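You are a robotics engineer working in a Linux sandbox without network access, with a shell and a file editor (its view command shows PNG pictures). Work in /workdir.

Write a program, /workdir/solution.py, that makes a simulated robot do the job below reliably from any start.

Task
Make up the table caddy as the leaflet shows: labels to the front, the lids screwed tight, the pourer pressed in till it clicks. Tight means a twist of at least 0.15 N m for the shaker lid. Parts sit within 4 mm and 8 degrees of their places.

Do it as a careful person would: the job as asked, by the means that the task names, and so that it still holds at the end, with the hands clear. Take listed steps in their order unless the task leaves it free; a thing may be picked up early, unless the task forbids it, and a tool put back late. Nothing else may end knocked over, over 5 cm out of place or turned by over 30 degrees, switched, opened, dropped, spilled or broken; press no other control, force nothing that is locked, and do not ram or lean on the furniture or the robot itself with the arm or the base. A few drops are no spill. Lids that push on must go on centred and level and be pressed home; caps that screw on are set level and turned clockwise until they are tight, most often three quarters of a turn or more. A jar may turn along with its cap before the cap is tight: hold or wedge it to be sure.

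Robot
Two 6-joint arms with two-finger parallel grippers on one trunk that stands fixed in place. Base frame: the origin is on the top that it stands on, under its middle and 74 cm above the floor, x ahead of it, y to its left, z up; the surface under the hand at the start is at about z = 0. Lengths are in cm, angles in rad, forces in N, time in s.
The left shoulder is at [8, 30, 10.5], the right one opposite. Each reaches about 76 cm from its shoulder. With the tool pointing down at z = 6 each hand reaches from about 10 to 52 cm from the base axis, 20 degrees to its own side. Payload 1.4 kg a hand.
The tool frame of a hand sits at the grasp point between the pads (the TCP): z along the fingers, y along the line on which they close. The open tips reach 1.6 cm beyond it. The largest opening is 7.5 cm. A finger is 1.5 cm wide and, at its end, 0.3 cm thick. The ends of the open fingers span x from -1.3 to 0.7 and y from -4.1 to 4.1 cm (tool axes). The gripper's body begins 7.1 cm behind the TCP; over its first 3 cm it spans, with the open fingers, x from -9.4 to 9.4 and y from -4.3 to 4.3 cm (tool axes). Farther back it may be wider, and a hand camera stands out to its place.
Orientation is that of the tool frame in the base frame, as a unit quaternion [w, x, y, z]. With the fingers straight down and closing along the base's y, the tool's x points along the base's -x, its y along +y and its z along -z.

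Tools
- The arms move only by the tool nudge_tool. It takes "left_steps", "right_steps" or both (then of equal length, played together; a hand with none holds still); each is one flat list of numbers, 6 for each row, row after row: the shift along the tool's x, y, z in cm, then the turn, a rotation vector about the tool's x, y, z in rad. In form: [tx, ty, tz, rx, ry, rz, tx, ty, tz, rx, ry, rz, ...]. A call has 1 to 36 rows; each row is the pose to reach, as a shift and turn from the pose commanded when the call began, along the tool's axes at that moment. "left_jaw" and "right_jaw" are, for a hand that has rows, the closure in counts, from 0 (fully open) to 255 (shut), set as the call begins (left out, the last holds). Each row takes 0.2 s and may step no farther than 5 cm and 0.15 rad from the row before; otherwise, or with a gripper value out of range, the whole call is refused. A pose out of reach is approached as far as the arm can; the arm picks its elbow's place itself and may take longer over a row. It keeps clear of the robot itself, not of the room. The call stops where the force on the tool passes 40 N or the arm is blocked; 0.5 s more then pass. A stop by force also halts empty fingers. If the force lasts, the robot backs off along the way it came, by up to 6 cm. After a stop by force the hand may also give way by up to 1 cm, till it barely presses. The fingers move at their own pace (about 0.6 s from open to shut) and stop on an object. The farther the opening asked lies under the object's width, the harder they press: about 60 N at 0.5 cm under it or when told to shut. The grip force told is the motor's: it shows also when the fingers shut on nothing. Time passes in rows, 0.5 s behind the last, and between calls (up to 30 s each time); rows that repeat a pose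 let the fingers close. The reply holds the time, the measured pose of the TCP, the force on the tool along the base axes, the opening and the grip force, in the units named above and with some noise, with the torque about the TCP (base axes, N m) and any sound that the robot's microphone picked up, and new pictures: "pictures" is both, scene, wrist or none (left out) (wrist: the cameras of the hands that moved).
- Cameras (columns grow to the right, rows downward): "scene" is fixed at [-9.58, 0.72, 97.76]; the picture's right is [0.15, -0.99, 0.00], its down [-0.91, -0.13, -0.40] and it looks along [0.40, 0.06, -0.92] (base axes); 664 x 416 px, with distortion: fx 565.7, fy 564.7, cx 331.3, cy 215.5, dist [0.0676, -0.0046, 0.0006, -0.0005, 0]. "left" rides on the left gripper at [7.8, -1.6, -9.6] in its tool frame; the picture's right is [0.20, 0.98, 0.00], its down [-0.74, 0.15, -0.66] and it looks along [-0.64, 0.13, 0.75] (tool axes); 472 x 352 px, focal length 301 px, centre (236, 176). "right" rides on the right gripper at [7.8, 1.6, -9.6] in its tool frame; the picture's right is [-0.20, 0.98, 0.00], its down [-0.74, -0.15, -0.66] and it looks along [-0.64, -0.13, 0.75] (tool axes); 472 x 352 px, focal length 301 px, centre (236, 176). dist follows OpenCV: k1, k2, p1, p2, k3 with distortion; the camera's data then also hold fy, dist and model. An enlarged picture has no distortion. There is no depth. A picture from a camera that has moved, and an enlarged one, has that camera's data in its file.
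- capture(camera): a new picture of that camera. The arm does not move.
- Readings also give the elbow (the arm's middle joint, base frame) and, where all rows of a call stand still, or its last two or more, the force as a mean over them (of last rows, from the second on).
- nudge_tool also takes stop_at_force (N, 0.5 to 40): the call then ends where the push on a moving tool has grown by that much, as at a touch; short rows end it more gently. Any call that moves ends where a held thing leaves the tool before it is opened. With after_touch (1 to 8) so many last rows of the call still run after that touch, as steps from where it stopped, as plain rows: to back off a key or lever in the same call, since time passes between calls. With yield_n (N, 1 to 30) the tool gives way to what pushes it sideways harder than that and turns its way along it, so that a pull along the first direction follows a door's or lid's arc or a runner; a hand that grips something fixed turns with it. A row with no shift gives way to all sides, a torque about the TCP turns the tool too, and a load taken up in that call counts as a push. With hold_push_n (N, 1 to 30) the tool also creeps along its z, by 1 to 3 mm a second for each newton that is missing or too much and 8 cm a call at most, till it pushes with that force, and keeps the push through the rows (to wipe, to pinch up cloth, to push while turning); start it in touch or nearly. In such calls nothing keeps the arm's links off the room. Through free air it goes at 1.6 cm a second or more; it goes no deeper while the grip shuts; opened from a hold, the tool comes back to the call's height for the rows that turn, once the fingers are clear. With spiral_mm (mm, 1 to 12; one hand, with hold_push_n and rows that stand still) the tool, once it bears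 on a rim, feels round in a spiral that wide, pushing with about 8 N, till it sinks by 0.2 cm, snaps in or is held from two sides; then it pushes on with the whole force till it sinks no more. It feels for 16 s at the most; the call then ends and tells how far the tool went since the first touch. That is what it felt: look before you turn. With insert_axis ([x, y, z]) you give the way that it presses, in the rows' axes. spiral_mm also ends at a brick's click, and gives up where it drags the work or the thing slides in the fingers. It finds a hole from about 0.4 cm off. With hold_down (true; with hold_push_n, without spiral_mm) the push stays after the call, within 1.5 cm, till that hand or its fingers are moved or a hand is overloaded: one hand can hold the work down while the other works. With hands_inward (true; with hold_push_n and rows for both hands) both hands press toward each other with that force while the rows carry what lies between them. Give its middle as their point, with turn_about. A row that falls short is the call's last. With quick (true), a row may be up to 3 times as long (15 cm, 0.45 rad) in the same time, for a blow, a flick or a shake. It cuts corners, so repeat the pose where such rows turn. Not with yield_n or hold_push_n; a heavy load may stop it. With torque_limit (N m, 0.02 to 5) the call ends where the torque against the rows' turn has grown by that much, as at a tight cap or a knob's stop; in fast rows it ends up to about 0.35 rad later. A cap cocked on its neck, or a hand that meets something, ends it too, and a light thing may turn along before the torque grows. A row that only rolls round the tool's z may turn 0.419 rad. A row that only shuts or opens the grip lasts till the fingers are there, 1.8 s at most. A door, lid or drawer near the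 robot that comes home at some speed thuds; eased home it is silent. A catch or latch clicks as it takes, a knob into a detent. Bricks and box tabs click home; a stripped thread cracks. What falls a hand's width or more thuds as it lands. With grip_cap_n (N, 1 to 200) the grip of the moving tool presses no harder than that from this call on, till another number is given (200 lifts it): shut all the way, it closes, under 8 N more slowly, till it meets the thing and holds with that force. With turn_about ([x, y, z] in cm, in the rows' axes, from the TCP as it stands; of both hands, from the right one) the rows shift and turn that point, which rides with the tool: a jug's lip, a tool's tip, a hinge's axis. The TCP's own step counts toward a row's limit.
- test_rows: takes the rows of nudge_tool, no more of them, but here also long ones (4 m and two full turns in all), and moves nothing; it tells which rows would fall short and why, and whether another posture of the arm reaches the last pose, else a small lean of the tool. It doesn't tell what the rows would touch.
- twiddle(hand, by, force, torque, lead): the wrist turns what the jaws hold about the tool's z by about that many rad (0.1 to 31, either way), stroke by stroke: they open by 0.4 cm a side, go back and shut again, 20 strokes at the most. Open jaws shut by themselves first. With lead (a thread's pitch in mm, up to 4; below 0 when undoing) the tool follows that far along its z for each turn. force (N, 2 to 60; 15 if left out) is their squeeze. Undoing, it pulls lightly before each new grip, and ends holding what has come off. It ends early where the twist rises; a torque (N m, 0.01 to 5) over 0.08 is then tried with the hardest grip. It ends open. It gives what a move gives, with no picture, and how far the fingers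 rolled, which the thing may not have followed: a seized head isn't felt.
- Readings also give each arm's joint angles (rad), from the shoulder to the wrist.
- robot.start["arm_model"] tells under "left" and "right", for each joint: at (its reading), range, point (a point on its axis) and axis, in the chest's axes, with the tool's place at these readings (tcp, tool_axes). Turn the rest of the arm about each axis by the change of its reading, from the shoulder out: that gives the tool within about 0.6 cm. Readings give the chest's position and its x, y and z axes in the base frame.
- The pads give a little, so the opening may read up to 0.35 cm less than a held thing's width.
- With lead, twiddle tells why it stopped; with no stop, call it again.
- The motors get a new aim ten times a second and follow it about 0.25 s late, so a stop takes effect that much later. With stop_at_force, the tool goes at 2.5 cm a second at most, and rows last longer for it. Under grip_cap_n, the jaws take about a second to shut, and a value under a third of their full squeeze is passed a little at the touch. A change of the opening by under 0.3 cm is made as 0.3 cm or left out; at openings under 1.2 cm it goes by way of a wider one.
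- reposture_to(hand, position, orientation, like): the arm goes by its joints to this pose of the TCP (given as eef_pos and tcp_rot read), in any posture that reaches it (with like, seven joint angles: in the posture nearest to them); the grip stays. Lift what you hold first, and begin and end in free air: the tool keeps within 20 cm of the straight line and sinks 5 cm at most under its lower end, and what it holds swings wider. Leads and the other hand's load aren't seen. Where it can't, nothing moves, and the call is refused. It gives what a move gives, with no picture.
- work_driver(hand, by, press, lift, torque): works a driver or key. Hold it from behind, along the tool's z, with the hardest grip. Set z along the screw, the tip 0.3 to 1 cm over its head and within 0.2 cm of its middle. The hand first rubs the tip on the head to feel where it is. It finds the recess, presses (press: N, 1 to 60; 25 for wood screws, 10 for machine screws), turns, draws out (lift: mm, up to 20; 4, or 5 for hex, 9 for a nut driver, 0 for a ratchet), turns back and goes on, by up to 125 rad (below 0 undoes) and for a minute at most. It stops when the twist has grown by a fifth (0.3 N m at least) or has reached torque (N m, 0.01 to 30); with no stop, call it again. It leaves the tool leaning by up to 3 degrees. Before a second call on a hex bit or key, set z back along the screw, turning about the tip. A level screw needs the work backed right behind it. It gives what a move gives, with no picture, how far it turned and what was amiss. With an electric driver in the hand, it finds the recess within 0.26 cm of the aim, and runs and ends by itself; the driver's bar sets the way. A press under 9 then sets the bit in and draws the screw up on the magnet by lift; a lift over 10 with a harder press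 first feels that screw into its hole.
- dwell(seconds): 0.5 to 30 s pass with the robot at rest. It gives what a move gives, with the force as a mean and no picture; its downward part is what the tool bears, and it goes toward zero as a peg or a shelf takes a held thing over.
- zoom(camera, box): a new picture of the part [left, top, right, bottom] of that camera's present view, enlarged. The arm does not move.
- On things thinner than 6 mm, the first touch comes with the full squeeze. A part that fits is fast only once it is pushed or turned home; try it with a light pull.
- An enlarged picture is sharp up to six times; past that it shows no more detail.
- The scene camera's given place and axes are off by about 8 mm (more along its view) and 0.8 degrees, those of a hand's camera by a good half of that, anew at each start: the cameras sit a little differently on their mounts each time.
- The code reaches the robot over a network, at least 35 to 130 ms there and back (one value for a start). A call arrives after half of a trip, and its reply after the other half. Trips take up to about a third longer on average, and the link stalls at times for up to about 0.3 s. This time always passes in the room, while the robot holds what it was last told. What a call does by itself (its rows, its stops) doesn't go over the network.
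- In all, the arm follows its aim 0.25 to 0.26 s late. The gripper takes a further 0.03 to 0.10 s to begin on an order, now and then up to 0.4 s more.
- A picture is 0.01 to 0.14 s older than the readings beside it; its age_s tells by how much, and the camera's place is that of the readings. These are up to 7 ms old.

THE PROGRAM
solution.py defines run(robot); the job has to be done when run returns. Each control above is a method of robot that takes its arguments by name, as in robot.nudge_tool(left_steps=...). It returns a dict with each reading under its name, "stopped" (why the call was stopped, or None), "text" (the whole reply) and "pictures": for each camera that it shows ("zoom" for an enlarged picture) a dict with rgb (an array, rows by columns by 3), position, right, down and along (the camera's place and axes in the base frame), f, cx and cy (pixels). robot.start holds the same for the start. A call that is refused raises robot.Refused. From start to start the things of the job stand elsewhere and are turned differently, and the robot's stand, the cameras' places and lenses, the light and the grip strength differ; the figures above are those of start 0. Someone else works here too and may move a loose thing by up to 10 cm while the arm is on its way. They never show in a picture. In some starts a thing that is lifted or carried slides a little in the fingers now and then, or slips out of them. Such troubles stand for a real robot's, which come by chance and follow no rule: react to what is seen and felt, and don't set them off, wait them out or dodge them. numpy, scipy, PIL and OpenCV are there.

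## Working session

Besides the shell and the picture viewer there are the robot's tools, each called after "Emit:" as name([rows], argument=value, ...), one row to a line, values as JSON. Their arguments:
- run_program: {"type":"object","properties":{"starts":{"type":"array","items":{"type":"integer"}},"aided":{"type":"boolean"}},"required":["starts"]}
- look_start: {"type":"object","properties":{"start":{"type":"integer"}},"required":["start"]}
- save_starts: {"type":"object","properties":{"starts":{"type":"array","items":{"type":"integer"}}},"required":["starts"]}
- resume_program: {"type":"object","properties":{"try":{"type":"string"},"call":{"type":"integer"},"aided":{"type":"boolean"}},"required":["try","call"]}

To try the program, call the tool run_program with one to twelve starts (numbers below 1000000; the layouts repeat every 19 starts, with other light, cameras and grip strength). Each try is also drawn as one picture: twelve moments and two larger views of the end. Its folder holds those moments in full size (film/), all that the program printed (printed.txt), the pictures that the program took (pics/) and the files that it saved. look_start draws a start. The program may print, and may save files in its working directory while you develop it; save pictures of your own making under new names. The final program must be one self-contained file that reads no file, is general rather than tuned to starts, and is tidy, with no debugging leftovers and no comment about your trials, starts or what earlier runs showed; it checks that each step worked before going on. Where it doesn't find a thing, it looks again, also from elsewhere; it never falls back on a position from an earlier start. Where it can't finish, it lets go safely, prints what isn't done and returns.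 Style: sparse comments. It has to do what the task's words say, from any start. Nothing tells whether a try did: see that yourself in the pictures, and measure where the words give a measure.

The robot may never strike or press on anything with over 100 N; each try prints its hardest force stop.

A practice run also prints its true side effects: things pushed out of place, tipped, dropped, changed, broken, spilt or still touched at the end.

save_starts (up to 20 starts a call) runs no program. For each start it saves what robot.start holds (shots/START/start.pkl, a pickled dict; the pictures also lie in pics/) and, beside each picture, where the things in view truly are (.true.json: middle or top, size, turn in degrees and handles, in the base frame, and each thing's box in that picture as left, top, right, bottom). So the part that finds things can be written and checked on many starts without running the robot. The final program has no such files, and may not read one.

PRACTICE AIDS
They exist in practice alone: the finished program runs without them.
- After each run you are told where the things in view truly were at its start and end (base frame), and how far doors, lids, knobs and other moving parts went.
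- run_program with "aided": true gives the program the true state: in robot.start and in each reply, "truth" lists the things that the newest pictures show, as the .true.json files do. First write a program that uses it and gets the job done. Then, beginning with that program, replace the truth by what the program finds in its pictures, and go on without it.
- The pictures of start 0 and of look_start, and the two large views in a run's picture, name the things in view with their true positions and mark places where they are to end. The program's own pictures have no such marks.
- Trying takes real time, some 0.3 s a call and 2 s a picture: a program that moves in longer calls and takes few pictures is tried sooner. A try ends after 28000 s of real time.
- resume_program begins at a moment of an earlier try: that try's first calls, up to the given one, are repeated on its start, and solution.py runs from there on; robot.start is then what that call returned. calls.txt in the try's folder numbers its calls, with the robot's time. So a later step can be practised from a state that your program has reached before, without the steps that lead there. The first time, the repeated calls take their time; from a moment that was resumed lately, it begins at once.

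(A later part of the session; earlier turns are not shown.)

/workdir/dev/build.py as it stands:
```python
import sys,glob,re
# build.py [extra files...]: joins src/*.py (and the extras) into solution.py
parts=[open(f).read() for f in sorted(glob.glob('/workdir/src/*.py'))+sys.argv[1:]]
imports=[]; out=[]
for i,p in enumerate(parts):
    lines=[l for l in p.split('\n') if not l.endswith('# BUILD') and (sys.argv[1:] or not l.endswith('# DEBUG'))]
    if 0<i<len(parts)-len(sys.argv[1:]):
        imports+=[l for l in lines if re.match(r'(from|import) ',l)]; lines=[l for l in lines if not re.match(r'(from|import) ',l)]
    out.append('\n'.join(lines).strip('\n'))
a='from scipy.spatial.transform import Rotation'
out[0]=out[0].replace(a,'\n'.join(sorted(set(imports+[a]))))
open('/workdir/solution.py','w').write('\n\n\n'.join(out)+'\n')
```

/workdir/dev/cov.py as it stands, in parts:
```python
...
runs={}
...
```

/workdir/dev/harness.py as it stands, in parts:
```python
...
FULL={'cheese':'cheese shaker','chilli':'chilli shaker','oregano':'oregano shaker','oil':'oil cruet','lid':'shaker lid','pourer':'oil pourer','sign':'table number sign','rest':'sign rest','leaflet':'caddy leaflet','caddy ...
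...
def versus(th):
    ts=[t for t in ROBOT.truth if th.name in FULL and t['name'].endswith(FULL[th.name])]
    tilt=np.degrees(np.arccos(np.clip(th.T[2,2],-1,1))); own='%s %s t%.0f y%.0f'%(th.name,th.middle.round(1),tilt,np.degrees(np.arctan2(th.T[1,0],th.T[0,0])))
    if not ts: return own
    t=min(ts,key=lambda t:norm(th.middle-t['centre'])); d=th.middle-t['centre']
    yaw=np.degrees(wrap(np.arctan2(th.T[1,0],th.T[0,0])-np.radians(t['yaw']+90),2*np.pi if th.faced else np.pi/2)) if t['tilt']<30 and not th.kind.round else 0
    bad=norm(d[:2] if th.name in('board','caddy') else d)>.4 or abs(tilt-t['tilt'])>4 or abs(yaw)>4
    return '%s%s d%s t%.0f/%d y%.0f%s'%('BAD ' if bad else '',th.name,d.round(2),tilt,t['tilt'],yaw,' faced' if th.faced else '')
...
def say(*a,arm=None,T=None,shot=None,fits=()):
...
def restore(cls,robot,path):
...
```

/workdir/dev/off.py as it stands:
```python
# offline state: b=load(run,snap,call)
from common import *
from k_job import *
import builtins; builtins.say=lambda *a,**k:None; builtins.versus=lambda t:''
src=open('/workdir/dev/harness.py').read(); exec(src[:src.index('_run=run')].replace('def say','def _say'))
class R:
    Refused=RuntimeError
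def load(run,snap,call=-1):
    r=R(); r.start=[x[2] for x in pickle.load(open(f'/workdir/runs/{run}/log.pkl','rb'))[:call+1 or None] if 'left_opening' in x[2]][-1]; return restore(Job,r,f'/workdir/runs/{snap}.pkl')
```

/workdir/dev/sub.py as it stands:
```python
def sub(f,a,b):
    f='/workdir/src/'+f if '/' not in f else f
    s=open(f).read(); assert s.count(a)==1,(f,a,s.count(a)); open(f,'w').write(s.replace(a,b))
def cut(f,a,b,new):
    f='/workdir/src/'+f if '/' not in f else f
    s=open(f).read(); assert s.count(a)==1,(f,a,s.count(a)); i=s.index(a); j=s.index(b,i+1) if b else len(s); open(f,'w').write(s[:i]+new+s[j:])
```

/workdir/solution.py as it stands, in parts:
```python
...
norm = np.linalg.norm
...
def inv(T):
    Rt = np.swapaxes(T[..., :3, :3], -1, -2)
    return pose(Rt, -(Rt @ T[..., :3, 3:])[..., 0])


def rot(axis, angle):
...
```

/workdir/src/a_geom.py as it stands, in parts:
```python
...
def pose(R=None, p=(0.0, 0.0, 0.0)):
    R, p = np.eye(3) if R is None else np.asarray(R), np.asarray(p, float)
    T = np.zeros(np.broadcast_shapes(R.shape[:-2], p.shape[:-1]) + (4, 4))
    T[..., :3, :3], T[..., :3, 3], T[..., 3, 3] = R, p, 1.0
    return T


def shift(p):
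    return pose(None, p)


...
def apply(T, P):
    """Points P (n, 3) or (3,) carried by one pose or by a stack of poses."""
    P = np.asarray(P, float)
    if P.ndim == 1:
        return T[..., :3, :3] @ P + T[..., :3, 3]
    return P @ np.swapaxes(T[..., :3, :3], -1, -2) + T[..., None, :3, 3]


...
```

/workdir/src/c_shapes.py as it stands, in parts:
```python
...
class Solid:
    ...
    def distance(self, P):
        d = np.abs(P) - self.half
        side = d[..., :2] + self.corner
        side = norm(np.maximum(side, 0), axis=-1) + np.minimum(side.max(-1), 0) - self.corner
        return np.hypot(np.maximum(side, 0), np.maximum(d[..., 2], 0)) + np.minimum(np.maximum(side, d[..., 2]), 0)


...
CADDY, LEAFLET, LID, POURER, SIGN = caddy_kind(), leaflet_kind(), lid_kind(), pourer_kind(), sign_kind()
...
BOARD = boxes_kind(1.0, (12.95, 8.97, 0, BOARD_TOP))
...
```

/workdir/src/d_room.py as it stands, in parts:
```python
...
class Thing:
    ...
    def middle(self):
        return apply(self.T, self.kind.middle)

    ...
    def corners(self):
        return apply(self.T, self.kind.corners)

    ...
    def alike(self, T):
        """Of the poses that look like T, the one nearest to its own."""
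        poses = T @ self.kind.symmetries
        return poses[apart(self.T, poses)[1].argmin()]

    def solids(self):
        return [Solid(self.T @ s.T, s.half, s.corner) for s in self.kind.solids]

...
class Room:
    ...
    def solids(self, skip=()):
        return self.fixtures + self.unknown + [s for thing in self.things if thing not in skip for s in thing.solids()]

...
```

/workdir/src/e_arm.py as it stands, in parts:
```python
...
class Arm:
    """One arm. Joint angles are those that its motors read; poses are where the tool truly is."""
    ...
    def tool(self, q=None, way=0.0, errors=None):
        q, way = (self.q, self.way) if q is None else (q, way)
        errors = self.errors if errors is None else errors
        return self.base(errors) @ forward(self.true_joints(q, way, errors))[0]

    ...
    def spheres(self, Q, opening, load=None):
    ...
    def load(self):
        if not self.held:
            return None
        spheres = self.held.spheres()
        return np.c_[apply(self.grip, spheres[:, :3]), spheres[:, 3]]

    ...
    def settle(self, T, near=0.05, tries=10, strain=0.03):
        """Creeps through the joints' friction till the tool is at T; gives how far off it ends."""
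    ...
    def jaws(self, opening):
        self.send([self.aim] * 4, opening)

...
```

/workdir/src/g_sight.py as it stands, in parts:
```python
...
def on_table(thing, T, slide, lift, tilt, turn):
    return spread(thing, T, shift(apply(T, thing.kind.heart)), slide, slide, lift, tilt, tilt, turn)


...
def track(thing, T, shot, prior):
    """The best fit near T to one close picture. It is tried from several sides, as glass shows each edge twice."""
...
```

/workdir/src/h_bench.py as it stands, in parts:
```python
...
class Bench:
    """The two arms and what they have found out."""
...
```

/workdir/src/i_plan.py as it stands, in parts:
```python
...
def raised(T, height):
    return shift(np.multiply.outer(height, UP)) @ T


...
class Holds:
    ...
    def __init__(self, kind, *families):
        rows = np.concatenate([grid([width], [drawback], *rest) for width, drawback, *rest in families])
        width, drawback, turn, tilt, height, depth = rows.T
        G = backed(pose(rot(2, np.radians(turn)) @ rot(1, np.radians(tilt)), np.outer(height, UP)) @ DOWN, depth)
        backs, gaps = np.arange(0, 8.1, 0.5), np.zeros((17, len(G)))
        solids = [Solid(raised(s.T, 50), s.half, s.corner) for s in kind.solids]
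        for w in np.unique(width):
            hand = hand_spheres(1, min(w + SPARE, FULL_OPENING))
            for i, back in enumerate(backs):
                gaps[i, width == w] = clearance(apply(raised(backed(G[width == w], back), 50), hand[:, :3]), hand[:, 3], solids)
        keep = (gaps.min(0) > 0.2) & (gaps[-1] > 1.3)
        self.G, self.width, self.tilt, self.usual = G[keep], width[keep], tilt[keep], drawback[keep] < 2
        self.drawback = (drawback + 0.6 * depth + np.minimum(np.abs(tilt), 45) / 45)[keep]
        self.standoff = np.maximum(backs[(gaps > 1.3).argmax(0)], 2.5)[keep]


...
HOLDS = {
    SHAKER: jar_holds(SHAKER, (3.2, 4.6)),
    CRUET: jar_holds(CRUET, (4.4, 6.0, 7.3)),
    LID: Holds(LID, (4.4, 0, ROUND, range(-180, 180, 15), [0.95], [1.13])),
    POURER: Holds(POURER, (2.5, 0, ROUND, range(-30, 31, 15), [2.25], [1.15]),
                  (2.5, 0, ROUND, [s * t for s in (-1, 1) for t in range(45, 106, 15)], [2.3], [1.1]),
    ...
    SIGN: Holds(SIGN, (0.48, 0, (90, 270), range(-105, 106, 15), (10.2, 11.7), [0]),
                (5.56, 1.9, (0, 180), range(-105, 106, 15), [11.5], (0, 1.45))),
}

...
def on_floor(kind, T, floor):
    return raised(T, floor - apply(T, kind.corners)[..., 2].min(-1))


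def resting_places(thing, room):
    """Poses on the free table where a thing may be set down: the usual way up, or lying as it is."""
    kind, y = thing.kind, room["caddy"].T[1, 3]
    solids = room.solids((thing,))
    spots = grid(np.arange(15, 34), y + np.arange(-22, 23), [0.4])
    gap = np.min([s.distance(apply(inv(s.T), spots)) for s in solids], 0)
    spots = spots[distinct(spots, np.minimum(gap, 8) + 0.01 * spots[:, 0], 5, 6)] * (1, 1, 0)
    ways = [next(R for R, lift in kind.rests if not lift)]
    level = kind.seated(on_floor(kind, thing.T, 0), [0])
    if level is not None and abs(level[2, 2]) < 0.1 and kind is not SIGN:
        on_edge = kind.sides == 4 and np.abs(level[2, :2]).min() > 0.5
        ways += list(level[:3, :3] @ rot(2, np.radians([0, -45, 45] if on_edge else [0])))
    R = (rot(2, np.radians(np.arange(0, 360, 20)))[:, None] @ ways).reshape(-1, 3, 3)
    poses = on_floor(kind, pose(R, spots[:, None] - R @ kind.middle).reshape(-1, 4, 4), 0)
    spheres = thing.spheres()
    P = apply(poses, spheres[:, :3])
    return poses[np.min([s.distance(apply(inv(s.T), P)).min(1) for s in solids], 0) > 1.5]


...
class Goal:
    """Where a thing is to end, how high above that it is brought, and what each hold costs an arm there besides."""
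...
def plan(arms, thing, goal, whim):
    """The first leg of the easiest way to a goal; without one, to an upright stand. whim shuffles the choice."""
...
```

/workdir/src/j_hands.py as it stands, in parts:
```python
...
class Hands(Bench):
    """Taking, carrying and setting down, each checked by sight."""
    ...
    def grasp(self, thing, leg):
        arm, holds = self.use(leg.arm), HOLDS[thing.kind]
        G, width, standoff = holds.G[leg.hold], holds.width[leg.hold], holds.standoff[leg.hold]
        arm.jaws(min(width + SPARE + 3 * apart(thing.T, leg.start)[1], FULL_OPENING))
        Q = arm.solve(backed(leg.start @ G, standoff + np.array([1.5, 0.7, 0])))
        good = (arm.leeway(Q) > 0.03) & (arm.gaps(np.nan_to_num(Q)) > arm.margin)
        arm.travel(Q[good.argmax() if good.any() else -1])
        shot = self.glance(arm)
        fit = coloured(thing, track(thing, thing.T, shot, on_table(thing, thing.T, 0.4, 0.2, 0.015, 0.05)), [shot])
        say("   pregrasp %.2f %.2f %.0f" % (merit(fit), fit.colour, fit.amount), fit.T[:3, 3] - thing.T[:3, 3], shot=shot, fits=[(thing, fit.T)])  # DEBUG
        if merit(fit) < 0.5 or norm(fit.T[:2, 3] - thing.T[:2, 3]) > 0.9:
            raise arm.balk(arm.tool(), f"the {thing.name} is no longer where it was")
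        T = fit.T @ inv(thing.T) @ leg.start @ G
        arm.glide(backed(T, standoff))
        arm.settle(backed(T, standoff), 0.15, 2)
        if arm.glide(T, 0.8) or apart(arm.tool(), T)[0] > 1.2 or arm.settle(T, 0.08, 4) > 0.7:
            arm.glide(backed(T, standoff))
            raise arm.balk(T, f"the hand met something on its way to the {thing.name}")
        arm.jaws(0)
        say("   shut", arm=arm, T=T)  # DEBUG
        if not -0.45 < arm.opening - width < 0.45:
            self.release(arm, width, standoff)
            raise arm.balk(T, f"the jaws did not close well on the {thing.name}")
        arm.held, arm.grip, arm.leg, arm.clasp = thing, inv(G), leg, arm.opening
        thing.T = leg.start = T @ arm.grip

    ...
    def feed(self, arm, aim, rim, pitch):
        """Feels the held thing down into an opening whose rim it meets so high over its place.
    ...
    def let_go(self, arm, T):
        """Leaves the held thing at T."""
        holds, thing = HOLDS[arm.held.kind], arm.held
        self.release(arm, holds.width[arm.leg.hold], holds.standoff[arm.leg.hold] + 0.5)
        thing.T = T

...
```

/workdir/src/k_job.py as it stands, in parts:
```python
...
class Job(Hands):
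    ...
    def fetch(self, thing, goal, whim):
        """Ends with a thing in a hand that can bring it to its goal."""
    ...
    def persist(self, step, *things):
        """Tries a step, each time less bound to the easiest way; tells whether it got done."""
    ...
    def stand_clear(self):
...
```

```bash
cd /workdir && export OMP_NUM_THREADS=1 && cat > dev/drop.py <<'E'
# drops the things named in VICTIMS once each, 4.5 to 12 cm along their first (or NTH) carry
_rng=np.random.default_rng(globals().get('SEED')); _play,_grasp=Arm.play,Hands.grasp
def grasp(s,thing,leg):
    _grasp(s,thing,leg); leg.arm.fuse=None
    if thing.name in VICTIMS and _rng.random()<globals().get('RATE',1):
        VICTIMS.remove(thing.name); leg.arm.fuse=_rng.uniform(*globals().get('SPAN',(4.5,13)))
def play(s,Q,**k):
    if not s.held or getattr(s,'fuse',None) is None or not np.isfinite(Q).all(): return _play(s,Q,**k)
    far=norm(s.tool(Q)[:,:3,3]-(s.leg.start@inv(s.grip))[:3,3],axis=1)
    if far.max()<s.fuse: return _play(s,Q,**k)
    n=int(np.argmax(far>=s.fuse))+1; s.fuse=None
    stopped=_play(s,Q[:n],**k)
    if stopped: return stopped
    say(' INJECT',s.held.name,s.held.middle.round(1),'bottom %.1f'%s.held.corners[:,2].min())
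    _play(s,Q[np.minimum(n+np.arange(3),len(Q)-1)],jaw=s.opening+0.9); s.jaws(0)
    return 'injected'
Arm.play,Hands.grasp=play,grasp
_rel=Bench.relocate
def relocate(s,thing):
    try: _rel(s,thing)
    finally: say(' truly',[(t['name'][-6:],t['centre'],t['tilt']) for t in ROBOT.truth if t['name'].endswith(FULL[thing.name])],versus(thing))
Bench.relocate=relocate
E
cat > dev/res.py <<'E'
# res.py RUN SNAP NSTEPS 'python settings' : builds a solution that resumes after step SNAP (0 = wake)
import sys,pickle,subprocess
run,k,n=sys.argv[1],int(sys.argv[2]),int(sys.argv[3]); path=f'/workdir/runs/{run}/snap_{k or "wake"}.pkl'
open('/workdir/dev/_set.py','w').write('LOUD=1\nVICTIMS=[]\n'+'\n'.join(sys.argv[4:])+'\n')
open('/workdir/dev/_res.py','w').write(f'''
def _run(robot):
    s=restore(Job,robot,{path!r})
    J,c=[s.room[n] for n in("cheese","chilli","oregano")],s.room["oil"]
    steps=[(s.pocket,j) for j in J]+[(s.cap,j) for j in J]+[(s.pocket,c),(s.plug,c,s.room["pourer"]),(s.post,s.room["sign"])]
    print('DONE' if all(s.persist(*st) for st in steps[{k}:{k+n}]) else 'FAILED'); s.stand_clear()
''')
subprocess.run('python dev/build.py dev/_set.py dev/harness.py dev/drop.py dev/_res.py',shell=True,cwd='/workdir')
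print('try',run,'call',pickle.load(open(path,'rb'))['n'])
E
python dev/res.py 034_start57 8 1 "VICTIMS=['sign']" "SPAN=(6,13)"; head -5 runs/034_start57/calls.txt; grep -n "sign" runs/034_start57/lines.txt | tail -20 | cut -c1-160
```

```text
try 034_start57 call 558
1 3.0 s nudge_tool
2 4.7 s nudge_tool
3 7.1 s nudge_tool
4 8.9 s nudge_tool
5 11.8 s nudge_tool
14:71    seek sign 0.93 0.78 355 0.71 [ 31. -25.   1.] 0.37 0.30 385 0.33 [ 34. -37.   1.]
282:560    measure sign 1 0.78 0.76 81 0.56 #90 sign d[ 0.08 -0.09 -0.02] t0/2 y0 faced
283:562    measure sign 2 0.92 0.81 146 0.75 #91 sign d[ 0.06  0.   -0.02] t0/2 y-0 faced
284:562  leg sign d[ 0.06  0.   -0.02] t0/2 y-0 faced right tilt -30 w5.6 cost 5.1 final
285:565    pregrasp 0.92 0.74 75 [-0.35 -0.   -0.06] #92 sign d[-0.12  0.05 -0.09] t1/2 y0 faced
287:574    hold 0.88 0.73 56 [0.1  0.06 0.18 0.2  0.01 0.14] #93 sign d[ 0.03  0.12 -0.09] t1/2 y0 faced
288:576    hold 0.86 0.70 56 [-0.    0.01  0.01  0.21  0.01  0.15] #94 sign d[ 0.17  0.02 -0.23] t0/1 y-0 faced
292:578    side 1.6 0.85 69 [-0.26  0.01 -0.17] F [-2.6, -4.3, -2.8] Mz 0.03 op 5.49 #97 BAD sign d[ 0.08  0.03 -0.4 ] t2/1 y-0 faced
307:598    side -0.4 0.83 37 [ 0.08 -0.02  0.07] F [-1.3, -1.7, 0.2] Mz 0.0 op 5.49 #99 sign d[ 0.03  0.1  -0.33] t1/1 y-0 faced
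309:603    side 0.1 0.79 38 [-0.03 -0.01  0.09] F [-1.4, -0.3, 1.8] Mz -0.03 op 5.49 #101 sign d[-0.09  0.1  -0.29] t0/1 y-0 faced
310:609    gauge 0.94 #102 sign d[ 0.04  0.29 -0.01] t1/0 y-0 faced
311:612    gauge 0.96 #103 sign d[ 0.03  0.17 -0.08] t1/0 y0 faced
313:612  posted sign d[ 0.03  0.17 -0.08] t1/0 y0 faced [ 0.04  0.18 -0.14] lean 0.7
```

```bash
cd /workdir && export OMP_NUM_THREADS=1 && python - <<'E'
import sys; sys.path.insert(0,'dev')
from sub import *
sub('src/i_plan.py','''                (5.56, 1.9, (0, 180), range(-105, 106, 15), [11.5], (0, 1.45))),
''','''                (5.56, 1.9, (0, 180), range(-105, 106, 15), [11.5], (0, 1.45)),
                *[(5.56, 3, (0, 180), (-tilt, tilt), [11.5], [depth])
                  for tilt, depth in ((45, 2.26), (60, 1.95), (75, 1.74), (90, 1.56), (105, 1.74), (120, 1.95))]),
''')
sub('src/i_plan.py',' < 0.1 and kind is not SIGN:',' < 0.1:')
sub('src/i_plan.py','''        self.standoff = np''','''        self.flush = depth[keep] > 1.5  # by the very tips, which feel their way down to what the thing lies on
        self.standoff = np''')
E
cat > dev/y5.py <<'E'
import sys; sys.path.insert(0,'/workdir/dev'); a=sys.argv[1:]; sys.argv=['',0,1,1]
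from cov import *
H=HOLDS[SIGN]; print(len(H.G),H.flush.sum())
for lay in map(int,a):
    run=runs[lay]; n=pickle.load(open(f'/workdir/runs/{run}/snap_wake.pkl','rb'))['n']; b=load(run,run+'/snap_wake',n); rng=np.random.default_rng(lay)
    for th,goal,end in steps(b):
        if th.name=='sign': break
        th.T=end
    R=b.room['rest'].T[:3,3]
    for k in range(10):
        while True:
            h=rng.choice([0,np.pi])+rng.normal()*.5; foot=R+(rng.uniform(-3,3),rng.uniform(0,9),0)
            T=pose(rot(2,h)@rot(1,np.pi/2)@rot(2,np.pi*rng.integers(2)),foot); T=on_floor(SIGN,T,.8); sp=th.spheres(); P=apply(T,sp[:,:3])
            S=[s for t in b.room.things if t is not th and t.kind is not BOARD for s in t.solids()]
            if min((s.distance(apply(inv(s.T),P))-sp[:,3]).min() for s in S)>0: break
        th.T=T; th.faced=False; out=[]; t=time.time()
        for _ in range(5):
            try: leg=plan(b.arms,th,goal,0)
            except Trouble: out.append('FAIL'); break
            out.append('%s t%d %.1f'%(leg.arm.side[0],H.tilt[leg.hold],leg.cost))
            if leg.final: break
            th.T=leg.end
        print(lay,apply(T,(0,0,11.5)).round(),'head %d'%np.degrees(h),out,'%.0fs'%(time.time()-t),flush=True)
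E
(timeout 500 python dev/y5.py 0 2 > v/y0.txt 2>&1 &); timeout 500 python dev/y5.py 1 4; cat v/y0.txt
```

```text
144 24
1 [ 49. -24.   1.] head 12 ['r t-105 33.0', 'r t-90 12.4'] 2s
1 [ 26. -27.   1.] head 188 ['r t90 33.2', 'l t-90 12.4'] 2s
1 [ 23. -25.   1.] head 175 ['r t75 32.8', 'r t-90 12.4'] 2s
1 [ 23. -26.   1.] head 171 ['r t90 33.2', 'l t-90 12.4'] 2s
1 [ 47. -23.   1.] head -7 ['r t-105 33.1', 'r t-90 12.4'] 2s
1 [ 30. -18.   1.] head 125 ['FAIL'] 2s
1 [ 22. -26.   1.] head 186 ['r t105 33.3', 'r t-90 12.4'] 2s
1 [ 26. -16.   1.] head 132 ['r t-90 7.9'] 0s
1 [ 24. -18.   1.] head 160 ['r t-60 8.7'] 0s
1 [ 22. -19.   1.] head 165 ['r t-75 8.3'] 0s
4 [ 17. -22.   1.] head 211 ['FAIL'] 1s
4 [22. -3.  1.] head 127 ['r t-75 8.2'] 0s
4 [23. -5.  1.] head 119 ['r t-75 8.3'] 0s
4 [ 17. -18.   1.] head 208 ['r t90 33.0', 'l t-90 12.4'] 2s
4 [ 16. -16.   1.] head 174 ['r t-90 11.8'] 0s
4 [ 38. -16.   1.] head -17 ['r t-90 11.4'] 0s
4 [ 17. -15.   1.] head 172 ['r t-90 12.1'] 0s
4 [ 18. -15.   1.] head 177 ['r t90 33.0', 'l t-90 12.4'] 2s
4 [21. -9.  1.] head 137 ['r t-75 10.4'] 0s
4 [ 21. -12.   1.] head 159 ['r t-90 11.6'] 0s
144 24
0 [ 17. -24.   1.] head 176 ['r t105 31.9', 'l t-90 12.5'] 2s
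0 [ 43. -16.   1.] head 10 ['r t-90 11.0'] 0s
0 [ 46. -16.   1.] head 2 ['r t-90 9.7'] 0s
0 [ 45. -23.   1.] head -3 ['r t-90 11.0'] 0s
0 [ 18. -18.   1.] head 171 ['r t-75 8.9'] 0s
0 [ 19. -13.   1.] head 146 ['r t-75 8.2'] 0s
0 [ 18. -15.   1.] head 172 ['r t-90 10.1'] 0s
0 [ 37. -27.   1.] head -63 ['r t-90 11.1'] 0s
0 [ 25. -14.   1.] head 142 ['r t-60 12.7'] 0s
0 [ 42. -23.   1.] head -31 ['r t-90 11.0'] 0s
2 [23. -0.  1.] head 157 ['r t-75 10.4'] 0s
2 [48. -2.  1.] head 5 ['r t-105 32.8', 'l t-75 12.6'] 2s
2 [23. -8.  1.] head 202 ['l t-75 12.6'] 0s
2 [24.  6.  1.] head 136 ['r t-90 8.8'] 0s
2 [45.  0.  1.] head 32 ['FAIL'] 1s
2 [42. -2.  1.] head 18 ['l t-120 33.4', 'l t-75 12.6'] 2s
2 [24. -8.  1.] head 214 ['l t-75 13.2'] 0s
2 [24. -1.  1.] head 158 ['r t-90 11.1'] 0s
2 [25. -0.  1.] head 154 ['r t-90 11.1'] 0s
2 [48. -5.  1.] head -7 ['r t-105 33.2', 'l t-75 12.6'] 2s
```

```bash
cd /workdir && export OMP_NUM_THREADS=1 && python - <<'E'
import sys; sys.path.insert(0,'dev')
from sub import *
sub('src/i_plan.py','''                *[(5.56, 3, (0, 180), (-tilt, tilt), [11.5], [depth])
                  for tilt, depth in ((45, 2.26), (60, 1.95), (75, 1.74), (90, 1.56), (105, 1.74), (120, 1.95))]),
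''','''                *[(width, 3, (0, 180), (-tilt, tilt), [height], [depth])
                  for width, height in ((5.56, 11.5), (1.94, 6.5), (1.94, 2.5))
                  for tilt, depth in ((45, 2.26), (60, 1.95), (75, 1.74), (90, 1.56), (105, 1.74), (120, 1.95))]),
''')
sub('src/j_hands.py','''        arm.jaws(0)
        say("   shut"''','''        if holds.flush[leg.hold]:
            arm.settle(raised(T, -0.45), 0.08, 2)
        arm.jaws(0)
        say("   shut"''')
E
(timeout 500 python dev/y5.py 0 2 > v/y0.txt 2>&1 &); timeout 500 python dev/y5.py 1 4 | grep -c FAIL; grep FAIL v/y0.txt; python dev/res.py 034_start57 8 1 "VICTIMS=['sign']" "SPAN=(6,13)"
```

```text
0
try 034_start57 call 558
```

Emit:
resume_program(try="034_start57", call=558, aided=true)

```text
start 57: the program ran to its end; ended at 1539 s after 123 calls; force stops 0; side effects: none; picture: runs/035_start57/film.png
truly, at the start (base frame, cm): cheese shaker middle [36.9, 29.6, 4.9], turned 37.0 degrees; chilli shaker middle [18.9, 28.4, 4.9], turned -161.0 degrees; oregano shaker middle [36.6, -16.8, 4.9], turned 167.0 degrees; oil cruet middle [44.6, -26.4, 7.1], turned 28.0 degrees; table number sign middle [31.5, -25.0, 8.4], turned -90.0 degrees; shaker lid middle [24.0, 21.4, 1.6], turned 1.0 degrees; shaker lid middle [25.7, 35.2, 1.7], turned -90.0 degrees; shaker lid middle [23.7, -20.5, 1.7], turned -90.0 degrees; oil pourer middle [24.2, -29.5, 4.1], turned -90.0 degrees; white parts board middle [31.7, 31.0, 0.4], turned -90.0 degrees; sign rest middle [31.2, -25.0, 2.6], turned -90.0 degrees; grey parts board middle [31.7, -25.0, 1.1], turned -90.0 degrees; caddy leaflet middle [57.2, 15.5, 13.3], turned -91.0 degrees; napkin middle [31.2, -52.1, 1.6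], its own corners [[35.2, -55.3, 0.1], [30.0, -61.2, 1.6], [20.8, -49.1, 0.1], [41.0, -39.5, 0.1]], 34% lying open; table caddy middle [32.7, 3.0, 2.5], turned -90.0 degrees
truly, at the end (base frame, cm): cheese shaker middle [31.2, 14.8, 5.1], turned -90.0 degrees; chilli shaker middle [31.2, 6.8, 5.1], turned -91.0 degrees; oregano shaker middle [31.2, -0.8, 5.1], turned -89.0 degrees; oil cruet middle [31.3, -8.7, 7.3], turned -90.0 degrees; table number sign middle [36.2, 3.1, 8.1], turned -90.0 degrees; shaker lid middle [31.2, 14.8, 8.9], turned 7.0 degrees; shaker lid middle [31.2, -0.8, 8.9], turned -35.0 degrees; shaker lid middle [31.2, 6.8, 8.9], turned 29.0 degrees; oil pourer middle [31.3, -8.7, 15.4], turned -121.0 degrees; napkin middle [31.2, -52.1, 1.6], its own corners [[35.2, -55.3, 0.1], [30.0, -61.2, 1.6], [20.8, -49.1, 0.1], [41.0, -39.5, 0.1]], 34% lying open; white parts board middle [31.7, 31.0, 0.4], turned -90.0 degrees; sign rest middle [31.1, -25.0, 2.6], turned -90.0 degrees; grey parts board middle [31.7, -25.0, 1.1], turned -90.0 degrees
4  leg sign d[ 0.07  0.07 -0.02] t0/2 y0 faced right tilt -30 w5.6 cost 5.1 final
19  INJECT sign [ 36.5 -13.6  14.3] bottom 7.2
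setback: the right arm was stopped on its way: injected
33  truly [('r sign', [43.5, -13.7, 0.3], 90)] BAD sign d[-0.66 -0.11 -0.08] t90/90 y0
41  leg sign d[-0.15  0.01 -0.06] t90/90 y0 right tilt -90 w5.6 cost 15.3 final
92  posted sign d[ 0.06  0.11 -0.26] t2/3 y-0 [ 0.04  0.1  -0.24] lean -2.5
121  posted sign d[ 0.03  0.11 -0.21] t1/2 y0 [-0.04  0.12 -0.21] lean -1.5
DONE
calls 124 cpu 20 MB 323
```

```bash
cd /workdir && export OMP_NUM_THREADS=1 && cat > dev/signloop.txt <<'E'
def after(s):
    sign=s.room['sign']
    for k in range(LOOPS):
        g=Goal(s.room['rest'].T@shift((0,0,.5)),3.8)
        arm=s.fetch(sign,g,0); T=arm.leg.end
        s.feed(arm,partial(s.poise,arm,T,3.8,lambda shot:raised(sign.alike(track(s.room['rest'],s.room['rest'].T,shot,on_table(s.room['rest'],s.room['rest'].T,.3,.1,.01,.03)).T),.5)),2.9,.12); s.let_go(arm,T)
        VICTIMS.append('sign')
        if not s.persist(s.post,sign): print('FAILED'); return
E
python - <<'E'
import sys; sys.path.insert(0,'/workdir/dev')
from sub import *
sub('/workdir/dev/res.py',"""    print('DONE' if all(s.persist(*st) for st in steps[{k}:{k+n}]) else 'FAILED'); s.stand_clear()""","""    ok=all(s.persist(*st) for st in steps[{k}:{k+n}]); print('DONE' if ok else 'FAILED')
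    if ok and 'after' in globals(): after(s)
    s.stand_clear()""")
E
python dev/res.py 034_start57 8 1 "VICTIMS=['sign']" "SPAN=(4.5,12)" LOOPS=5 "$(cat dev/signloop.txt)"
```

```text
try 034_start57 call 558
```

Emit:
resume_program(try="034_start57", call=558, aided=true)

```text
start 57: the program ran to its end; ended at 2994 s after 899 calls; force stops 0; side effects: none; picture: runs/036_start57/film.png
truly, at the start (base frame, cm): cheese shaker middle [36.9, 29.6, 4.9], turned 37.0 degrees; chilli shaker middle [18.9, 28.4, 4.9], turned -161.0 degrees; oregano shaker middle [36.6, -16.8, 4.9], turned 167.0 degrees; oil cruet middle [44.6, -26.4, 7.1], turned 28.0 degrees; table number sign middle [31.5, -25.0, 8.4], turned -90.0 degrees; shaker lid middle [24.0, 21.4, 1.6], turned 1.0 degrees; shaker lid middle [25.7, 35.2, 1.7], turned -90.0 degrees; shaker lid middle [23.7, -20.5, 1.7], turned -90.0 degrees; oil pourer middle [24.2, -29.5, 4.1], turned -90.0 degrees; white parts board middle [31.7, 31.0, 0.4], turned -90.0 degrees; sign rest middle [31.2, -25.0, 2.6], turned -90.0 degrees; grey parts board middle [31.7, -25.0, 1.1], turned -90.0 degrees; caddy leaflet middle [57.2, 15.5, 13.3], turned -91.0 degrees; napkin middle [31.2, -52.1, 1.6], its own corners [[35.2, -55.3, 0.1], [30.0, -61.2, 1.6], [20.8, -49.1, 0.1], [41.0, -39.5, 0.1]], 34% lying open; table caddy middle [32.7, 3.0, 2.5], turned -90.0 degrees
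truly, at the end (base frame, cm): cheese shaker middle [31.2, 14.8, 5.1], turned -90.0 degrees; chilli shaker middle [31.2, 6.8, 5.1], turned -91.0 degrees; oregano shaker middle [31.3, -0.8, 5.1], turned -89.0 degrees; oil cruet middle [31.3, -8.7, 7.3], turned -90.0 degrees; table number sign middle [36.1, 2.9, 8.1], turned -90.0 degrees; shaker lid middle [31.2, 14.8, 8.9], turned 7.0 degrees; shaker lid middle [31.3, -0.8, 8.9], turned -35.0 degrees; shaker lid middle [31.2, 6.8, 8.9], turned 29.0 degrees; oil pourer middle [31.3, -8.7, 15.4], turned -121.0 degrees; napkin middle [31.2, -52.1, 1.6], its own corners [[35.2, -55.3, 0.1], [30.0, -61.2, 1.6], [20.8, -49.1, 0.1], [41.0, -39.5, 0.1]], 34% lying open; white parts board middle [31.7, 31.0, 0.4], turned -90.0 degrees; sign rest middle [31.2, -25.0, 2.6], turned -90.0 degrees; grey parts board middle [31.7, -25.0, 1.1], turned -90.0 degrees
2, 1.3], 98)] BAD sign d[-1.32  0.04 -0.41] t99/98 y0
351  leg sign d[-0.34  0.08 -0.16] t100/98 y0 right tilt -105 w1.9 cost 31.4 [15.46  6.97  0.24]
setback: the sign could not be lifted: stopped in row 8 (right hand): the held thing left the tool; the commanded pose is now the measured one
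375  truly [('r sign', [41.7, -18.1, 1.1], 90)] sign d[-0.19 -0.16 -0.16] t90/90 y0
387  leg sign d[-0.09 -0.02 -0.06] t90/90 y0 right tilt -90 w5.6 cost 9.3 final
440  posted sign d[-0.01  0.12 -0.14] t1/0 y-1 [ 0.03  0.03 -0.13] lean 0.3
446  leg BAD sign d[ 0.09  0.1  -0.52] t0/0 y-1 right tilt -30 w5.6 cost 5.1 final
476  leg sign d[ 0.17  0.09 -0.02] t0/3 y-0 right tilt -30 w5.6 cost 5.1 final
487  INJECT sign [ 35.2 -18.4  14.1] bottom 7.0
setback: the right arm was stopped on its way: injected
501  truly [('r sign', [46.1, -18.0, 0.9], 95)] BAD sign d[-1.38  0.04 -0.01] t96/95 y0
509  leg BAD sign d[-0.23 -0.1  -0.33] t97/95 y0 right tilt -105 w1.9 cost 33.1 [15.46  6.97  0.24]
537  leg sign d[-0.08  0.25 -0.06] t90/90 y0 left tilt -75 w5.6 cost 12.8 final
588  posted sign d[ 0.    0.22 -0.13] t1/0 y0 [ 0.02 -0.01 -0.14] lean 0.4
594  leg BAD sign d[ 0.09  0.16 -0.52] t0/0 y0 right tilt -30 w5.6 cost 5.1 final
632  leg sign d[ 0.2   0.06 -0.02] t0/2 y0 right tilt -30 w5.6 cost 5.1 final
645  INJECT sign [ 33.8 -21.3  13.5] bottom 6.4
setback: the right arm was stopped on its way: injected
659  truly [('r sign', [40.3, -20.8, 1.1], 90)] BAD sign d[-0.44 -0.12 -0.14] t90/90 y0
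667  leg sign d[-0.21 -0.2  -0.06] t90/90 y0 right tilt -90 w5.6 cost 11.3 final
723  posted sign d[ 0.05  0.13 -0.22] t1/0 y-0 [ 0.03  0.18 -0.24] lean 0.5
729  leg BAD sign d[ 0.09  0.1  -0.52] t0/0 y-0 right tilt -30 w5.6 cost 5.1 final
762  leg sign d[ 0.14  0.02 -0.02] t0/2 y-0 right tilt -30 w5.6 cost 5.1 final
776  INJECT sign [ 36.2 -15.4  14.5] bottom 7.4
setback: the right arm was stopped on its way: injected
790  truly [('r sign', [42.7, -12.4, 0.8], 94)] BAD sign d[-0.56 -0.44 -0.13] t94/94 y0
798  leg BAD sign d[-0.18  0.02 -0.56] t90/94 y0 right tilt -105 w1.9 cost 33.6 [16.25  6.57  0.24]
813  slid 0.65 0.55 [-0.85  0.01 -0.26 -0.2   3.51  0.45] BAD sign d[ 0.21  0.31 -0.61] t95/94 y0
setback: the sign could not be brought over its place
818  put back 159 [16.21  6.22  0.24] 0.0010955189564734135
842  leg sign d[-0.09  0.26 -0.06] t90/90 y0 left tilt -60 w5.6 cost 13.1 final
897  posted sign d[ 0.1   0.19 -0.18] t2/3 y-0 [ 0.07  0.   -0.18] lean -2.6
calls 900 cpu 200 MB 451
```

```bash
cd /workdir && grep -v "lower\|over F\|caddy \|side \|gauge\|^snap" runs/036_start57/lines.txt | cut -c1-150 | sed -n '1,12p;45,125p'
```

```text
2    measure sign 1 0.92 0.86 81 0.80 #0 sign d[ 0.02  0.05 -0.02] t0/2 y-0 faced
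4    measure sign 2 0.94 0.82 161 0.74 #1 sign d[ 0.08  0.04 -0.02] t0/2 y-0 faced
4  leg sign d[ 0.08  0.04 -0.02] t0/2 y-0 faced right tilt -30 w5.6 cost 5.1 final
7    pregrasp 0.91 0.73 72 [-0.4   0.07 -0.04] #2 sign d[-0.13  0.15 -0.07] t2/2 y0 faced
14    shut F [-0.3, -0.2, 0.0] Mz 0.0 op 5.49 err [ 0.02 -0.05  0.1 ] 0.5
16    hold 0.87 0.69 56 [ 0.09  0.06  0.23  0.29  0.01 -0.08] #3 sign d[ 0.05  0.14 -0.08] t2/3 y-0 faced
17  INJECT sign [ 35.  -18.3  13.9] bottom 6.8
19   travel:956 < poise:1853 < line_up:2150 < feed:1882 < post:2133
31    seek sign 0.90 0.78 269 0.65 [ 38. -18.   1.] 0.75 0.61 232 0.69 [ 36. -17.   2.] 0.56 0.60 61 0.32 [ 50. -24.   0.]
31  truly [('r sign', [44.5, -20.2, 1.1], 96)] BAD sign d[ 0.04  0.02 -0.62] t97/96 y0
37    measure sign 1 0.86 0.79 95 0.69 #5 BAD sign d[-0.11 -0.07 -0.42] t97/96 y0
39    measure sign 2 0.92 0.81 175 0.71 #6 sign d[-0.09  0.06 -0.37] t97/96 y0
197    shut F [0.9, -0.6, 0.7] Mz -0.03 op 5.49 err [-0.01 -0.04 -0.14] 0.2
199    hold 0.88 0.69 57 [-0.02  0.06  0.01  0.11  0.01  0.11] #42 sign d[-0.    0.09 -0.15] t1/1 y0
200  INJECT sign [ 35.7 -16.7  14.3] bottom 7.3
202   travel:956 < poise:1853 < line_up:2150 < feed:1882 < post:2133
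214    seek sign 0.91 0.77 243 0.72 [ 36. -16.   1.]
214  truly [('r sign', [35.6, -16.6, 7.9], 0)] sign d[ 0.11  0.12 -0.28] t0/0 y0
220    measure sign 1 0.98 0.90 101 0.78 #44 sign d[-0.13  0.11 -0.32] t0/0 y-0
222    measure sign 2 0.98 0.85 199 0.76 #45 sign d[-0.07  0.02 -0.32] t0/0 y-0
222  leg sign d[-0.07  0.02 -0.32] t0/0 y-0 left tilt -45 w0.5 cost 3.9 final
226    pregrasp 0.67 0.27 65 [-0.06  0.09 -0.08] #46 BAD sign d[-0.02  0.13 -0.4 ] t1/0 y-1
235    shut F [0.6, 0.2, -0.1] Mz 0.0 op 0.38 err [-0.12  0.1  -0.08] 0.6
237    hold 0.64 0.16 40 [-0.07  0.   -0.06  0.15 -0.   -0.27] #47 BAD sign d[ 0.18  0.21 -0.48] t1/1 y-0
239    hold 0.73 0.40 39 [ 0.    0.   -0.02 -0.12 -0.   -0.14] #48 BAD sign d[ 0.19  0.2  -0.36] t0/1 y0
239    poise F [0.8, -0.9, 0.0] Mz 0.04 op 0.38 err [ 0.09 -0.01 -0.16] 0.4
271  posted sign d[ 0.11  0.16 -0.21] t1/0 y-0 [ 0.   -0.03 -0.22] lean 0.5
274    measure sign 1 0.92 0.90 80 0.66 #57 BAD sign d[ 0.12  0.2  -0.52] t0/0 y-0
277    measure sign 2 0.93 0.84 159 0.68 #58 BAD sign d[ 0.14  0.17 -0.52] t0/0 y-0
277  leg BAD sign d[ 0.14  0.17 -0.52] t0/0 y-0 right tilt -30 w5.6 cost 5.1 final
280    pregrasp 0.94 0.73 77 [ 0.04 -0.14  0.32] #59 sign d[ 0.22  0.03 -0.2 ] t0/0 y-0
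287    shut F [0.5, 0.4, 0.8] Mz 0.01 op 5.49 err [0.04 0.06 0.04] 0.3
289    hold 0.88 0.72 56 [0.15 0.05 0.01 0.11 0.   0.01] #60 sign d[ 0.01  0.13 -0.19] t0/0 y-0
291    hold 0.90 0.76 56 [ 0.01  0.01 -0.01  0.11  0.    0.06] #61 sign d[-0.01  0.08 -0.16] t4/3 y-0
291    poise F [0.5, 0.7, 0.3] Mz -0.01 op 5.49 err [-0.15  0.26  0.  ] 0.6
296    hold 0.90 0.77 56 [ 0.01  0.01 -0.    0.07  0.    0.06] #62 sign d[-0.02  0.14 -0.11] t3/3 y-0
296    poise F [-0.2, -0.2, -1.3] Mz -0.01 op 5.49 err [ 0.09 -0.03 -0.01] 0.2
316    measure sign 1 0.89 0.85 85 0.66 #63 sign d[ 0.08  0.22 -0.02] t0/2 y0
318    measure sign 2 0.91 0.81 167 0.67 #64 sign d[ 0.12  0.1  -0.02] t0/2 y0
318  leg sign d[ 0.12  0.1  -0.02] t0/2 y0 right tilt -30 w5.6 cost 5.1 final
321    pregrasp 0.92 0.72 75 [-0.38 -0.08 -0.05] #65 sign d[-0.09  0.08 -0.08] t1/2 y0
326    shut F [0.1, 1.2, 0.9] Mz 0.01 op 5.49 err [-0.02 -0.   -0.1 ] 0.1
328    hold 0.87 0.67 58 [-0.05  0.06  0.05  0.2   0.01  0.22] #66 sign d[ 0.01  0.12 -0.14] t2/2 y0
329  INJECT sign [ 33.8 -21.1  13.6] bottom 6.5
331   travel:956 < poise:1853 < line_up:2150 < feed:1882 < post:2133
343    seek sign 0.83 0.69 213 0.73 [ 35. -18.   2.] 0.53 0.46 101 0.51 [ 50. -20.  -0.]
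343  truly [('r sign', [43.0, -18.2, 1.3], 98)] BAD sign d[-1.32  0.04 -0.41] t99/98 y0
349    measure sign 1 0.86 0.80 98 0.68 #68 BAD sign d[-0.51  0.33 -0.04] t100/98 y0
351    measure sign 2 0.91 0.79 199 0.70 #69 sign d[-0.34  0.08 -0.16] t100/98 y0
351  leg sign d[-0.34  0.08 -0.16] t100/98 y0 right tilt -105 w1.9 cost 31.4 [15.46  6.97  0.24]
354    pregrasp 0.80 0.50 74 [0.06 0.08 0.  ] #70 sign d[-0.29  0.19 -0.15] t100/98 y0
362    shut F [-1.2, -0.5, 0.4] Mz 0.0 op 1.85 err [-0.1  -0.08 -0.52] 0.5
363   ! stopped in row 8 (right hand): the held thing left the tool; the commanded pose is now the measured one
363   lift:1816 < fetch:1983 < post:2132 < persist:2211
375    seek sign 0.91 0.81 248 0.55 [ 34. -18.   1.] 0.53 0.49 87 0.44 [ 49. -16.   0.]
375  truly [('r sign', [41.7, -18.1, 1.1], 90)] sign d[-0.19 -0.16 -0.16] t90/90 y0
381    measure sign 1 0.87 0.82 87 0.68 #72 sign d[-0.24  0.1  -0.06] t90/90 y0
383    measure sign 2 0.93 0.82 160 0.73 #73 sign d[-0.08 -0.02 -0.06] t90/90 y0
385    measure sign 1 0.90 0.85 91 0.69 #74 sign d[-0.28  0.13 -0.06] t90/90 y0
387    measure sign 2 0.95 0.83 163 0.73 #75 sign d[-0.09 -0.02 -0.06] t90/90 y0
387  leg sign d[-0.09 -0.02 -0.06] t90/90 y0 right tilt -90 w5.6 cost 9.3 final
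390    pregrasp 0.81 0.69 51 [-0.02 -0.01 -0.24] #76 sign d[-0.11 -0.02 -0.34] t90/90 y0
398    shut F [-0.4, 0.3, 0.2] Mz 0.01 op 5.49 err [-0.16 -0.03 -0.29] 0.2
400    hold 0.81 0.67 49 [-0.29  0.06 -0.23 -0.    0.03  0.07] #77 sign d[ 0.02  0.09 -0.37] t90/89 y0
402    hold 0.89 0.78 50 [-0.04  0.    0.03  0.06  0.02 -0.08] #78 sign d[ 0.16  0.08 -0.26] t0/1 y0
402    poise F [-0.2, 1.0, 0.5] Mz 0.0 op 5.49 err [ 0.17 -0.14  0.24] 0.2
405    hold 0.87 0.72 50 [-0.    0.    0.    0.04  0.01 -0.01] #80 sign d[ 0.05  0.19 -0.31] t0/1 y0
405    poise F [-0.2, -0.9, 0.0] Mz 0.01 op 5.49 err [-0.02 -0.04  0.02] 0.2
440  posted sign d[-0.01  0.12 -0.14] t1/0 y-1 [ 0.03  0.03 -0.13] lean 0.3
443    measure sign 1 0.92 0.90 80 0.65 #91 BAD sign d[ 0.07  0.18 -0.52] t0/0 y-1
446    measure sign 2 0.95 0.85 159 0.67 #92 BAD sign d[ 0.09  0.1  -0.52] t0/0 y-1
446  leg BAD sign d[ 0.09  0.1  -0.52] t0/0 y-1 right tilt -30 w5.6 cost 5.1 final
449    pregrasp 0.95 0.77 77 [ 0.02 -0.08  0.32] #93 sign d[ 0.14  0.04 -0.2 ] t0/0 y-1
454    shut F [-0.8, 0.3, 1.3] Mz -0.04 op 5.49 err [ 0.04  0.02 -0.11] 0.3
456    hold 0.88 0.71 57 [ 0.06  0.05 -0.09  0.32  0.01 -0.01] #94 sign d[ 0.05  0.13 -0.17] t0/0 y-1
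458    hold 0.89 0.73 57 [ 0.01  0.01 -0.02  0.14  0.01  0.1 ] #95 sign d[-0.04  0.05 -0.17] t4/4 y-0
458    poise F [0.0, 0.2, -0.2] Mz -0.02 op 5.49 err [-0.07  0.02  0.03] 0.6
474    measure sign 1 0.89 0.86 85 0.65 #96 sign d[ 0.15  0.21 -0.02] t0/3 y-0
476    measure sign 2 0.92 0.81 167 0.69 #97 sign d[ 0.17  0.09 -0.02] t0/3 y-0
476  leg sign d[ 0.17  0.09 -0.02] t0/3 y-0 right tilt -30 w5.6 cost 5.1 final
479    pregrasp 0.90 0.71 72 [-0.44 -0.03 -0.03] #98 sign d[-0.07  0.11 -0.06] t2/3 y0
484    shut F [0.4, -0.5, 2.1] Mz 0.0 op 5.49 err [-0.03 -0.02 -0.06] 0.3
486    hold 0.87 0.70 57 [-0.06  0.06  0.13  0.18  0.01  0.32] #99 sign d[ 0.05  0.06 -0.16] t2/3 y0
487  INJECT sign [ 35.2 -18.4  14.1] bottom 7.0
488   ! heard: thud
489   travel:956 < poise:1853 < line_up:2150 < feed:1882 < post:2133
501    seek sign 0.78 0.64 282 0.66 [ 38. -17.   2.] 0.61 0.57 141 0.36 [ 53. -20.  -1.]
501  truly [('r sign', [46.1, -18.0, 0.9], 95)] BAD sign d[-1.38  0.04 -0.01] t96/95 y0
507    measure sign 1 0.87 0.82 99 0.64 #101 BAD sign d[-0.12 -0.26 -0.29] t97/95 y0
509    measure sign 2 0.92 0.81 199 0.67 #102 BAD sign d[-0.23 -0.1  -0.33] t97/95 y0
509  leg BAD sign d[-0.23 -0.1  -0.33] t97/95 y0 right tilt -105 w1.9 cost 33.1 [15.46  6.97  0.24]
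512    pregrasp 0.80 0.49 72 [0.03 0.24 0.09] #103 sign d[-0.2   0.12 -0.24] t97/95 y0
518    shut F [-0.9, 0.3, -0.4] Mz -0.01 op 1.85 err [-0.03 -0.02 -0.57] 0.4
```

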